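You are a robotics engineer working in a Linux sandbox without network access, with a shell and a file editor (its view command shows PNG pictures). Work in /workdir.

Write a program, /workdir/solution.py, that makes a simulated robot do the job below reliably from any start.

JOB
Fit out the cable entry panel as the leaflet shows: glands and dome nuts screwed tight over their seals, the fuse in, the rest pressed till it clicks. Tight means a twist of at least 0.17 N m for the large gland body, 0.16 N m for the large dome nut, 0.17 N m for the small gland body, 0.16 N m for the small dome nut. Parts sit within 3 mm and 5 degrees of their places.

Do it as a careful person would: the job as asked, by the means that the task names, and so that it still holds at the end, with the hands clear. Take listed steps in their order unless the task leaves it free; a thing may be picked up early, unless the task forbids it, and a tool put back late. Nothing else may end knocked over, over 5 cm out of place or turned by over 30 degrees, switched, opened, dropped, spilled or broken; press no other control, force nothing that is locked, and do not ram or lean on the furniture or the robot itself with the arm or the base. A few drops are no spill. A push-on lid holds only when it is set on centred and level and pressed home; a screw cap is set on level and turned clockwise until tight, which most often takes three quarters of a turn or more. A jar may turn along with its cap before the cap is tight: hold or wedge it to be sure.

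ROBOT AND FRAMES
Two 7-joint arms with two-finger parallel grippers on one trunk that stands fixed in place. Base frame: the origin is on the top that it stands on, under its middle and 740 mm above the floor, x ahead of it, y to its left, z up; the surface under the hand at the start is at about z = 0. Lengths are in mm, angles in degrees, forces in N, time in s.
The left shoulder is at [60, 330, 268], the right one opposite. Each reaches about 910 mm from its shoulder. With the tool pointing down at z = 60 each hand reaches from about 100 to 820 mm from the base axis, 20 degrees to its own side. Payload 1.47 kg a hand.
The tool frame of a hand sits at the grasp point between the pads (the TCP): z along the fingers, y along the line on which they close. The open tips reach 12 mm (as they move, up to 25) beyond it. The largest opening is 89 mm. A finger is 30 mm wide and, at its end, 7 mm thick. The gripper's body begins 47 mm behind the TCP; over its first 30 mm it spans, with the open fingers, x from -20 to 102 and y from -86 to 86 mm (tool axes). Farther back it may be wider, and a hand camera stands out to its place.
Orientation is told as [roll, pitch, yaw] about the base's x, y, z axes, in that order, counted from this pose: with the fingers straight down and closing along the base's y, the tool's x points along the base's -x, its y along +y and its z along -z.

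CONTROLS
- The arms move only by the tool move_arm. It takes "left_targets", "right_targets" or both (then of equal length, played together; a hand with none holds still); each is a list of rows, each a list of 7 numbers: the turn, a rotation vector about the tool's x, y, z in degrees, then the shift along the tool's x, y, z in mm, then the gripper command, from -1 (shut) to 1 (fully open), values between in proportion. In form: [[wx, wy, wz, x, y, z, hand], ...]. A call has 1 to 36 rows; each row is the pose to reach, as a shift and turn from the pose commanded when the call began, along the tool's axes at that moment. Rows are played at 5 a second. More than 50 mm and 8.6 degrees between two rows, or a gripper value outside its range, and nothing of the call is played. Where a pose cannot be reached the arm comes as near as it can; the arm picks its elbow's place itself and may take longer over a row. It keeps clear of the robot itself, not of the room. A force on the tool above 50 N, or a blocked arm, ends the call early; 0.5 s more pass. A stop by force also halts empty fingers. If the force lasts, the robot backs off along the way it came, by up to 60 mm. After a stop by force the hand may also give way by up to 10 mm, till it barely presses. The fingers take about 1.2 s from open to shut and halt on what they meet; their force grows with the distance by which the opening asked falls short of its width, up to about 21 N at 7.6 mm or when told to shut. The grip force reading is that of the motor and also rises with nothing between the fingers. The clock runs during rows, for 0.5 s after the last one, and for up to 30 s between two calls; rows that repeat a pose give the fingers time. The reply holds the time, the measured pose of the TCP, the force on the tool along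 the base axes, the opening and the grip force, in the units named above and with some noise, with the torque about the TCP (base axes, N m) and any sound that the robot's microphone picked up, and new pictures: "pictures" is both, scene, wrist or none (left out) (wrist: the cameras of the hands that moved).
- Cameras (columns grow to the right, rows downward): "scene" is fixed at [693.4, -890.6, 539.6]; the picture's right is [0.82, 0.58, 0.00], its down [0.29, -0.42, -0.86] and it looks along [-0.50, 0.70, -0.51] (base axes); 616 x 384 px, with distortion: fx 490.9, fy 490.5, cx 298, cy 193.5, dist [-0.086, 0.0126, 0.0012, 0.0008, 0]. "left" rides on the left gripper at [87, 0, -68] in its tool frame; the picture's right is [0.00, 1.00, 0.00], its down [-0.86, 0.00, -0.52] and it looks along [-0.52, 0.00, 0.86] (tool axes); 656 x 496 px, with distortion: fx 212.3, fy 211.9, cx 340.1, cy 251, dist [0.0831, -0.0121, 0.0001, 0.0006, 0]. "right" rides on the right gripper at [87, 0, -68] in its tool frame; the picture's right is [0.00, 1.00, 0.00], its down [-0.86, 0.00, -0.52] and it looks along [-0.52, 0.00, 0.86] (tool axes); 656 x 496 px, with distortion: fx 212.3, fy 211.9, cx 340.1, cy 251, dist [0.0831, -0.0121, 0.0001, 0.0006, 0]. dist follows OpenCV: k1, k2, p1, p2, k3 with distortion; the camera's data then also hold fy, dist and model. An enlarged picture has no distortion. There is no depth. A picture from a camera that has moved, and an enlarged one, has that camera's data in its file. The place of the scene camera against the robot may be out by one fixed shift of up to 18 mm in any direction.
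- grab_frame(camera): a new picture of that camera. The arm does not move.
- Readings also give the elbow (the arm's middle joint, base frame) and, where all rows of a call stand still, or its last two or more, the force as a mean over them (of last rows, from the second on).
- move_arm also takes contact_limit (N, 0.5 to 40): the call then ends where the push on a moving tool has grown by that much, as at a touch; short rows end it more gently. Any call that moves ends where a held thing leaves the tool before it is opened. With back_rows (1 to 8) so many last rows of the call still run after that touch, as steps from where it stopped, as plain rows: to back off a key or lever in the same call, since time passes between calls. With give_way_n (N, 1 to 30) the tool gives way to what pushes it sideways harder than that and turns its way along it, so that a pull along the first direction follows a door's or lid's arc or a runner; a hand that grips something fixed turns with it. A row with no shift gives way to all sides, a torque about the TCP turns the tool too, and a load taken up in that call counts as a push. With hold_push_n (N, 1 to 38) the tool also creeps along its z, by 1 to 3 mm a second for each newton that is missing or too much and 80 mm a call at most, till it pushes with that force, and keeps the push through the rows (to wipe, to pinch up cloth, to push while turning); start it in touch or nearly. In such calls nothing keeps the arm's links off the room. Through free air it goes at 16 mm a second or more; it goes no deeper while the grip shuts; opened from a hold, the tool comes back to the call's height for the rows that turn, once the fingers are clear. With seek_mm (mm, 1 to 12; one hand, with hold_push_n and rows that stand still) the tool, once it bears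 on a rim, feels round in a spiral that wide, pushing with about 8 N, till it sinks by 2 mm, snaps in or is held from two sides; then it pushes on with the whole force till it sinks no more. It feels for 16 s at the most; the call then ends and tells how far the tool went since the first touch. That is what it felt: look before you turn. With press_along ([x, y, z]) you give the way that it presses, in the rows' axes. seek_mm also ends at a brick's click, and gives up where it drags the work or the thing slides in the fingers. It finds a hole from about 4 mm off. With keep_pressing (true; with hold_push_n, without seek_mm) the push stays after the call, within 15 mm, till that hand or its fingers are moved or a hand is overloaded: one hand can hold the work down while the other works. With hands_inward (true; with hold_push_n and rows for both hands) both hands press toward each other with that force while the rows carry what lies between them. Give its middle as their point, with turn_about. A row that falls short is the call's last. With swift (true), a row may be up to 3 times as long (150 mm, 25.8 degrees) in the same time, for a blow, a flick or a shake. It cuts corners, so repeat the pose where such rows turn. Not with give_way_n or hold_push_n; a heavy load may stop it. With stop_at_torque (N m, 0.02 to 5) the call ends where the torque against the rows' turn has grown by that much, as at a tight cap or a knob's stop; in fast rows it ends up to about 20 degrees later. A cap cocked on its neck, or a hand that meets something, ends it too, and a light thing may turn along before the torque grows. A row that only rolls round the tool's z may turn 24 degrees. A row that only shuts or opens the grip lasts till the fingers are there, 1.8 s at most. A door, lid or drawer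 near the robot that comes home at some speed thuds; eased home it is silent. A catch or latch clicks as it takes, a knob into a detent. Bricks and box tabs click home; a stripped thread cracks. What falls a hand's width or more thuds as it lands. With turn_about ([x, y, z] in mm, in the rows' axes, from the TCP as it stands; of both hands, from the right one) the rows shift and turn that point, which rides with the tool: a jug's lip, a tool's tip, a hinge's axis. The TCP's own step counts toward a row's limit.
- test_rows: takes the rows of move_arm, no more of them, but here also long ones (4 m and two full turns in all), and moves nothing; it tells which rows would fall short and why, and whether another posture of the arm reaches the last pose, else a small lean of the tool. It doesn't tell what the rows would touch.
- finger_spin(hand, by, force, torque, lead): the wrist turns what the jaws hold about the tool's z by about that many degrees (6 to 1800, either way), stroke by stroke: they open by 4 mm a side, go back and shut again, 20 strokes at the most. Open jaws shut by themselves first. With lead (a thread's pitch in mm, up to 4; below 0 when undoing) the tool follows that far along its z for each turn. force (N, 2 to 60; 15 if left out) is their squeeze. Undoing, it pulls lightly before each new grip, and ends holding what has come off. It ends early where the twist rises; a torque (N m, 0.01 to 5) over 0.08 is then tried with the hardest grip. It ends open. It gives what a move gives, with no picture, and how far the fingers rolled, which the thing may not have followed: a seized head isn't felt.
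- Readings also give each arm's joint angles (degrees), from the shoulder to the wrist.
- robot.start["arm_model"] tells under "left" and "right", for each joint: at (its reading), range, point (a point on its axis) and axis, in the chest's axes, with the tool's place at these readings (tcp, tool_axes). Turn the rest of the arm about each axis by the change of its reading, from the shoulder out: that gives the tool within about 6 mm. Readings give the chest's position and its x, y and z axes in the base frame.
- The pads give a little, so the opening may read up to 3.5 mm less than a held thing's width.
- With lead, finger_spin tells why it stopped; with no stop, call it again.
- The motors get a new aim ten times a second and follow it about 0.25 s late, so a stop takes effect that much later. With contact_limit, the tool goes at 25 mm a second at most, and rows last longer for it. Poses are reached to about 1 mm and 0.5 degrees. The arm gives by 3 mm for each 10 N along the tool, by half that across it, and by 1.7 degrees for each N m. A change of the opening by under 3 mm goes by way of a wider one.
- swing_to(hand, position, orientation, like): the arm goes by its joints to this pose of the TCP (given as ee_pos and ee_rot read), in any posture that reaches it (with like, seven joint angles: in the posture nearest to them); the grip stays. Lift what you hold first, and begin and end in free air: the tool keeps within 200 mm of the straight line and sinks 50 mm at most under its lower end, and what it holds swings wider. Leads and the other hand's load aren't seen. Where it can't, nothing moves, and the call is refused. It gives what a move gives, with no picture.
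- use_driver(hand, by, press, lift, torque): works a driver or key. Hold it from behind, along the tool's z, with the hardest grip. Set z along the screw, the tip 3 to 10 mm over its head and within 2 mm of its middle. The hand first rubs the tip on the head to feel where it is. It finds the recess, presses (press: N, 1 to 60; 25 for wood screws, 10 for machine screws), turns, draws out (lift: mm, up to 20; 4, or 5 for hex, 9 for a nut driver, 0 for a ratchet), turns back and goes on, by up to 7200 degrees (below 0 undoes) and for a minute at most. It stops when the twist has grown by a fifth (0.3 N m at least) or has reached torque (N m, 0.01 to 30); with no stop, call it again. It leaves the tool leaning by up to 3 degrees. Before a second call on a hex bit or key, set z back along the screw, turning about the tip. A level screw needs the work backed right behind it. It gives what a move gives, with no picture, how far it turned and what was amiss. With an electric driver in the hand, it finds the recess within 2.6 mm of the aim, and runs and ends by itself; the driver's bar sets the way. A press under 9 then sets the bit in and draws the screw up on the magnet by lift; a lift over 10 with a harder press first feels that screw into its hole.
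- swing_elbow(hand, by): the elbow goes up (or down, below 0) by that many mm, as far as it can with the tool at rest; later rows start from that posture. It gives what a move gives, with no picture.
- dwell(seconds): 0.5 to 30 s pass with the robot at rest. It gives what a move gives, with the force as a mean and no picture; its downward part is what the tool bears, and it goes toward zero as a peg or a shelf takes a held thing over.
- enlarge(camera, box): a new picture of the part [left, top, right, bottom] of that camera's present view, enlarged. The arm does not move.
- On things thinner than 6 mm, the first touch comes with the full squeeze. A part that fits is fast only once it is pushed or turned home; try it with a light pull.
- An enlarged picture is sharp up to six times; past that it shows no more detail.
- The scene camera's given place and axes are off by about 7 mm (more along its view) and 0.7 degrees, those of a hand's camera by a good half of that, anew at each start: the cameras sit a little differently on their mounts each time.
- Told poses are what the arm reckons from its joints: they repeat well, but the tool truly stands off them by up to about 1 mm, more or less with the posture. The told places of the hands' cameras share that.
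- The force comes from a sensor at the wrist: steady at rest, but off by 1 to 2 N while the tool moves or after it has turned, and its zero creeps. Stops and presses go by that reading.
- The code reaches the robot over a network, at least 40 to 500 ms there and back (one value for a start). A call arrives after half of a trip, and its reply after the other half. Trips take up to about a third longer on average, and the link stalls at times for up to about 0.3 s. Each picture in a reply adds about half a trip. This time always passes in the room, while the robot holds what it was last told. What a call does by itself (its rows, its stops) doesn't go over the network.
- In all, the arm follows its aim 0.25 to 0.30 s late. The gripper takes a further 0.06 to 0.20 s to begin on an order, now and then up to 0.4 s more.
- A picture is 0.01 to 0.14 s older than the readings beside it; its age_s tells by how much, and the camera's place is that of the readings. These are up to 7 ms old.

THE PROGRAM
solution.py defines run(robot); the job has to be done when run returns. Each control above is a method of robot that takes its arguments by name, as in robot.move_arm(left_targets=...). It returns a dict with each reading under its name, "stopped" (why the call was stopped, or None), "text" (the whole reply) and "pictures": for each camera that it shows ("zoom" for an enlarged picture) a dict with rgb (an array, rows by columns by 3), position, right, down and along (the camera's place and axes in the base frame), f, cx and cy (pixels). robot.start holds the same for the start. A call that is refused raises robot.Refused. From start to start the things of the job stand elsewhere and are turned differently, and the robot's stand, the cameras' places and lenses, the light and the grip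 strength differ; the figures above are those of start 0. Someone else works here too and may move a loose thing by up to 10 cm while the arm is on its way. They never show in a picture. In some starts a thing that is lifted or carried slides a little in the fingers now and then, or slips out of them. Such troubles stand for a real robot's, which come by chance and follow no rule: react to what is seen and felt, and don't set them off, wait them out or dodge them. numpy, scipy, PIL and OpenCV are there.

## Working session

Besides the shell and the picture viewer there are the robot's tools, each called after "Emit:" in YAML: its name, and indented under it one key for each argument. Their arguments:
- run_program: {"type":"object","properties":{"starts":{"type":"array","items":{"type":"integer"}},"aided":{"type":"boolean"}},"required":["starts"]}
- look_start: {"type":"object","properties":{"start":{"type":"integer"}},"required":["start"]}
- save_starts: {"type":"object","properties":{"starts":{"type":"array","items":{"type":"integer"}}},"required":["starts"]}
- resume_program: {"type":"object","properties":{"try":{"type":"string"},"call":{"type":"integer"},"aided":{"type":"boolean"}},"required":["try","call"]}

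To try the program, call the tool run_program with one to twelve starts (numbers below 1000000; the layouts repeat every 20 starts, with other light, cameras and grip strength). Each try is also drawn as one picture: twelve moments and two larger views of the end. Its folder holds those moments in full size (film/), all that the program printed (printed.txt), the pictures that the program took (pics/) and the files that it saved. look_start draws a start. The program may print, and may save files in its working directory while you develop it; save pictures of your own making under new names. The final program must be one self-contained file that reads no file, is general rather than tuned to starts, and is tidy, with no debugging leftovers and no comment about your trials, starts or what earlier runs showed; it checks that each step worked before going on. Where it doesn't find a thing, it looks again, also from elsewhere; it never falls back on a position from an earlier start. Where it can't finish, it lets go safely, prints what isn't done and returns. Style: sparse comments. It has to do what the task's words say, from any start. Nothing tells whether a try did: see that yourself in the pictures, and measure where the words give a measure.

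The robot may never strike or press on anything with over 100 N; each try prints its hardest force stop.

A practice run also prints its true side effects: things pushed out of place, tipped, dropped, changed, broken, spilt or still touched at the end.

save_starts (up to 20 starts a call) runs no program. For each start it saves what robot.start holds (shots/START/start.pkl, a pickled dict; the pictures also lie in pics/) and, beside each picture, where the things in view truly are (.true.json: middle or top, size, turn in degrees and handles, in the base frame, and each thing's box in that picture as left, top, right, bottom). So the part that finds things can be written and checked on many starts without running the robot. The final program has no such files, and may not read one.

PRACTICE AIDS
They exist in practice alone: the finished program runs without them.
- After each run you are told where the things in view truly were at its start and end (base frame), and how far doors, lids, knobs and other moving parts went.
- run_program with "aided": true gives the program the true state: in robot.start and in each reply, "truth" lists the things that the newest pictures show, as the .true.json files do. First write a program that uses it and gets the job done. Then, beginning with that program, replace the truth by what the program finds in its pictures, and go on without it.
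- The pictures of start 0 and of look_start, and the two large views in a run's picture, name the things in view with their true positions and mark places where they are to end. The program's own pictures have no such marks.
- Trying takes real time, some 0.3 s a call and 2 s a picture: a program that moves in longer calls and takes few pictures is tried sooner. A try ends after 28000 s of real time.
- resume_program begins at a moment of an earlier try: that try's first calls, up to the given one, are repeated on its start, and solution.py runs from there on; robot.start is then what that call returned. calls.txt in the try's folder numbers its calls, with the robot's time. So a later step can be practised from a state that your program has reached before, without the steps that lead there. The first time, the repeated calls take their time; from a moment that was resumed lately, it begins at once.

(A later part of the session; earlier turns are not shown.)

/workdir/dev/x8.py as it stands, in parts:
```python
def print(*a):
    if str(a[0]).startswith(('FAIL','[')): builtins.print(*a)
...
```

```bash
cd /workdir; cmp solution.py dev/final_v2.py && echo same; ls runs | tail -15; ls runs/036_start356 runs/036_start356/film; ls runs/036_start356/pics | tail -12
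```

```text
same
035_start349
035_start350
035_start351
036_start352
036_start353
036_start354
036_start355
036_start356
036_start357
036_start358
036_start359
036_start360
036_start361
036_start362
036_start363
runs/036_start356:
calls.txt
film
film.png
pics
printed.txt
solution.py

runs/036_start356/film:
00_0s.png
01_44s.png
02_70s.png
03_107s.png
04_154s.png
05_217s.png
06_271s.png
07_374s.png
08_516s.png
09_675s.png
10_751s.png
11_865s.png
528_zoom.json
528_zoom.png
531_zoom.json
531_zoom.png
535_zoom.json
535_zoom.png
543_zoom.json
543_zoom.png
548_zoom.json
548_zoom.png
557_zoom.json
557_zoom.png
```

```bash
cd /workdir; for s in 356 357 363; do echo == $s; cat runs/036_start$s/printed.txt | tail -8; ls runs/036_start$s/pics | grep png | tr '\n' ' ' | cut -c1-2500; echo; grep -n -i -E "snap|pop|thud|click" runs/036_start$s/calls.txt | cut -c1-200 | head -20; done; cat dev/mont.py
```

```text
== 356
large dome nut: it is no longer where it was seen; trying again
mains inlet: it is no longer where it was seen; trying again
The panel is fitted out.
000_left.png 000_right.png 000_scene.png 009_left.png 012_left.png 016_left.png 020_left.png 024_zoom.png 027_zoom.png 031_zoom.png 034_zoom.png 039_zoom.png 045_zoom.png 054_zoom.png 061_zoom.png 070_zoom.png 077_zoom.png 086_zoom.png 093_zoom.png 112_zoom.png 115_zoom.png 119_zoom.png 123_zoom.png 131_zoom.png 138_zoom.png 145_zoom.png 152_zoom.png 159_zoom.png 166_zoom.png 178_zoom.png 182_zoom.png 190_zoom.png 196_zoom.png 200_zoom.png 204_zoom.png 212_zoom.png 217_zoom.png 222_zoom.png 226_zoom.png 231_left.png 235_left.png 238_left.png 241_left.png 244_zoom.png 248_zoom.png 252_zoom.png 259_zoom.png 266_zoom.png 273_zoom.png 279_zoom.png 286_zoom.png 292_zoom.png 304_zoom.png 307_zoom.png 312_zoom.png 319_zoom.png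 325_zoom.png 332_zoom.png 339_zoom.png 345_zoom.png 352_zoom.png 365_zoom.png 369_zoom.png 377_zoom.png 382_zoom.png 386_zoom.png 387_zoom.png 392_zoom.png 397_left.png 400_left.png 403_left.png 406_left.png 410_zoom.png 413_zoom.png 420_zoom.png 433_zoom.png 436_zoom.png 440_zoom.png 448_zoom.png 454_zoom.png 458_zoom.png 462_zoom.png 469_zoom.png 474_zoom.png 479_zoom.png 483_zoom.png 490_zoom.png 496_zoom.png 504_zoom.png 508_zoom.png 512_zoom.png 519_zoom.png 524_zoom.png 528_zoom.png 531_zoom.png 535_zoom.png 543_zoom.png 548_zoom.png 557_zoom.png 

== 357
The panel is fitted out.
000_left.png 000_right.png 000_scene.png 009_left.png 012_left.png 016_left.png 020_left.png 024_zoom.png 027_zoom.png 031_zoom.png 035_zoom.png 038_zoom.png 042_zoom.png 047_zoom.png 056_zoom.png 063_zoom.png 072_zoom.png 079_zoom.png 087_zoom.png 095_zoom.png 114_zoom.png 117_zoom.png 121_zoom.png 126_zoom.png 134_zoom.png 141_zoom.png 148_zoom.png 155_zoom.png 162_zoom.png 169_zoom.png 186_zoom.png 190_zoom.png 198_zoom.png 204_zoom.png 208_zoom.png 212_zoom.png 220_zoom.png 226_zoom.png 231_zoom.png 235_zoom.png 243_zoom.png 249_zoom.png 256_zoom.png 262_zoom.png 269_zoom.png 276_zoom.png 288_zoom.png 293_zoom.png 300_zoom.png 308_zoom.png 314_zoom.png 321_zoom.png 327_zoom.png 334_zoom.png 347_zoom.png 352_zoom.png 359_zoom.png 365_zoom.png 369_zoom.png 374_zoom.png 381_zoom.png 387_zoom.png 391_zoom.png 396_zoom.png 403_zoom.png 408_zoom.png 412_zoom.png 417_zoom.png 424_zoom.png 430_zoom.png 434_zoom.png 438_zoom.png 446_zoom.png 455_zoom.png 459_zoom.png 464_zoom.png 471_zoom.png 476_zoom.png 

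== 363
small dome nut: it is no longer where it was seen; trying again
The panel is fitted out.
000_left.png 000_right.png 000_scene.png 009_right.png 012_right.png 016_right.png 020_right.png 023_zoom.png 027_zoom.png 031_zoom.png 034_zoom.png 038_zoom.png 042_zoom.png 047_zoom.png 056_zoom.png 063_zoom.png 071_zoom.png 078_zoom.png 086_zoom.png 094_zoom.png 106_zoom.png 110_zoom.png 113_zoom.png 118_zoom.png 126_zoom.png 134_zoom.png 141_zoom.png 148_zoom.png 155_zoom.png 162_zoom.png 173_zoom.png 177_zoom.png 185_zoom.png 190_zoom.png 195_zoom.png 199_zoom.png 207_zoom.png 212_zoom.png 216_zoom.png 221_zoom.png 228_zoom.png 235_zoom.png 241_zoom.png 248_zoom.png 255_zoom.png 261_zoom.png 273_zoom.png 277_zoom.png 283_right.png 286_right.png 289_right.png 292_right.png 296_zoom.png 297_zoom.png 301_zoom.png 314_zoom.png 317_zoom.png 320_zoom.png 327_zoom.png 334_zoom.png 340_zoom.png 347_zoom.png 353_zoom.png 360_zoom.png 373_zoom.png 377_zoom.png 385_zoom.png 390_zoom.png 394_zoom.png 398_zoom.png 406_zoom.png 411_zoom.png 415_zoom.png 419_zoom.png 427_zoom.png 433_zoom.png 437_zoom.png 441_zoom.png 448_zoom.png 454_zoom.png 458_zoom.png 462_zoom.png 469_zoom.png 474_zoom.png 478_zoom.png 483_zoom.png 490_zoom.png 495_zoom.png 503_zoom.png 

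import sys,glob
from PIL import Image, ImageDraw
def mont(files,out='v/a.png',cols=3,scale=1.0):
    ims=[Image.open(f).convert('RGB') for f in files]
    w=int(max(i.width for i in ims)*scale); h=int(max(i.height for i in ims)*scale)
    rows=(len(ims)+cols-1)//cols
    W=Image.new('RGB',(w*cols,h*rows))
    for k,(im,f) in enumerate(zip(ims,files)):
        im=im.resize((int(im.width*scale),int(im.height*scale)),Image.LANCZOS)
        ImageDraw.Draw(im).text((3,3),f.split('/')[-1][:-4],fill=(255,255,0))
        W.paste(im,((k%cols)*w,(k//cols)*h))
    W.save('/workdir/'+out)
if __name__=='__main__':
    mont(sys.argv[3:],cols=int(sys.argv[1]),scale=float(sys.argv[2]))
```

View /workdir/runs/036_start356/film.png

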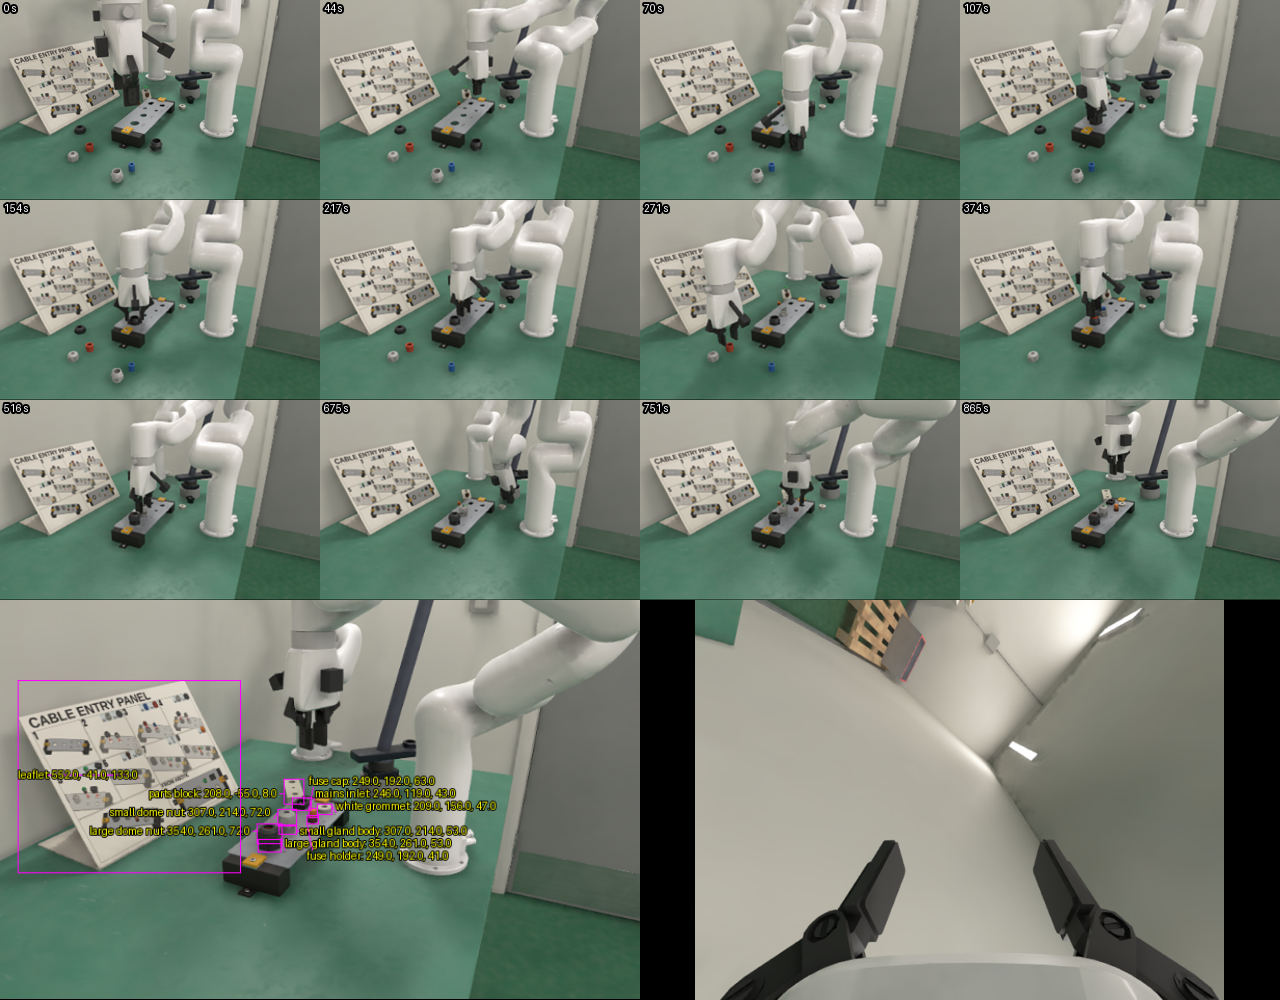

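```bash
cd /workdir; R=runs/036_start; python3 dev/mont.py 4 0.42 ${R}356/pics/217_zoom.png ${R}356/pics/222_zoom.png ${R}356/pics/226_zoom.png ${R}356/pics/304_zoom.png ${R}356/pics/519_zoom.png ${R}356/pics/524_zoom.png ${R}356/pics/528_zoom.png ${R}356/pics/543_zoom.png ${R}357/pics/446_zoom.png ${R}357/pics/455_zoom.png ${R}357/pics/459_zoom.png ${R}357/pics/471_zoom.png ${R}363/pics/185_zoom.png ${R}363/pics/190_zoom.png ${R}363/pics/207_zoom.png ${R}363/pics/212_zoom.png; python3 -c "
from PIL import Image; print(Image.open('v/a.png').size)"
```

```text
(1100, 840)
```

View /workdir/v/a.png

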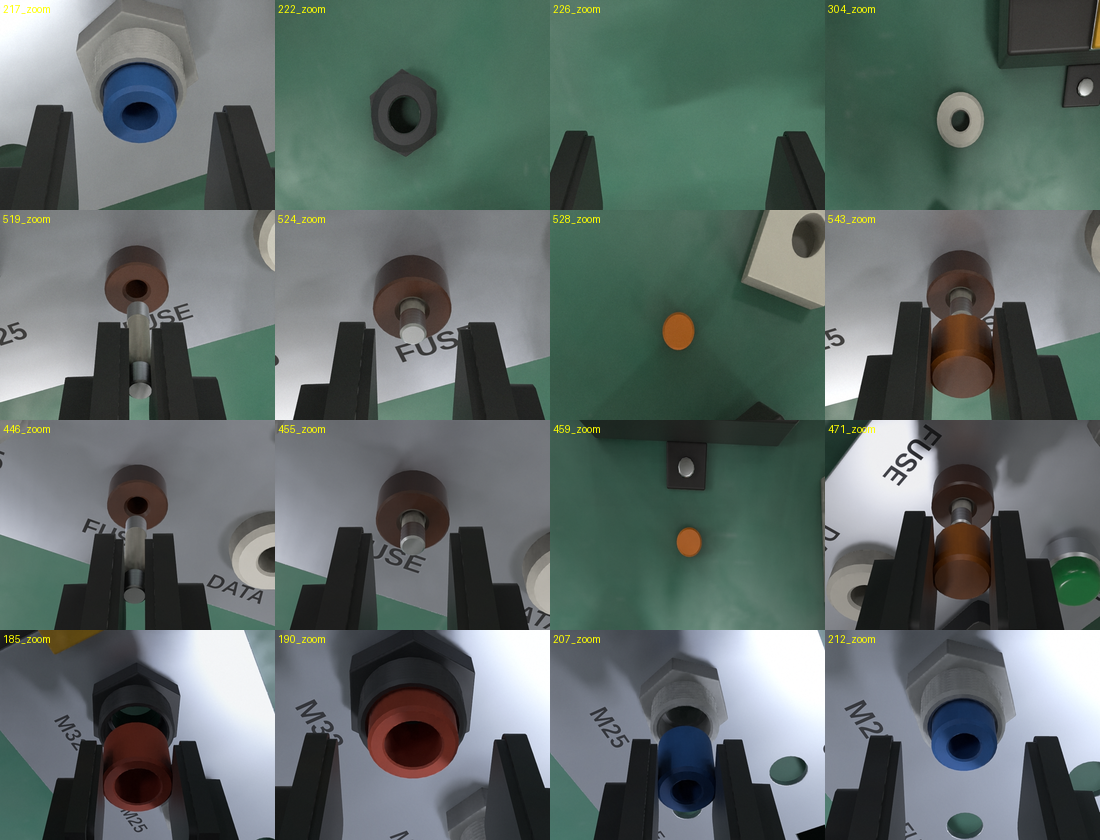

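```bash
cd /workdir; head -12 runs/036_start356/calls.txt | cut -c1-260; tail -5 runs/036_start356/calls.txt | cut -c1-260; grep -n "def park\|def stow\|idle" solution.py | head -20
```

```text
1 1.7 s move_arm
2 3.1 s move_arm
3 6.5 s move_arm
4 8.8 s move_arm
5 9.0 s test_rows
6 15.0 s move_arm
7 15.2 s grab_frame
8 15.6 s test_rows
9 18.4 s move_arm
10 18.7 s grab_frame
11 19.0 s test_rows
12 21.4 s move_arm
502 860.0 s move_arm
503 861.2 s move_arm
504 861.5 s enlarge
505 862.8 s move_arm
506 864.6 s move_arm
1169:        self.arm, idle = sorted(arms, key=lambda arm: np.linalg.norm(panel.p - arm.shoulder))
1170:        outward = unit((idle.aim.p - idle.shoulder) * [1, 1, 0])
1171:        idle.go(Pose(idle.shoulder + 330 * outward + 780 * UP, spin(90 * np.cross(outward, UP)) @ idle.aim.R))
```

```bash
cd /workdir; sed -n '/^def run/,$p' solution.py; grep -n "^class \|^def " solution.py | wc -l
```

```text
def run(robot):
    job = Job(robot)
    try:
        job.choose_arm()
        job.get_bearings()
        for part in PARTS:
            job.fit(part)
    except Exception as trouble:
        print(f"Stopped: {trouble}")
    try:
        if job.arm is not None:
            job.withdraw()
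    except Exception as trouble:
        print(f"While withdrawing: {trouble}")
    done = [part.name for part, _ in job.fitted]
    missing = [f"the {part.name} is not fitted" for part in PARTS if part.name not in done] + job.doubts
    print("Not done: " + "; ".join(missing) if missing else "The panel is fitted out.")
85
```

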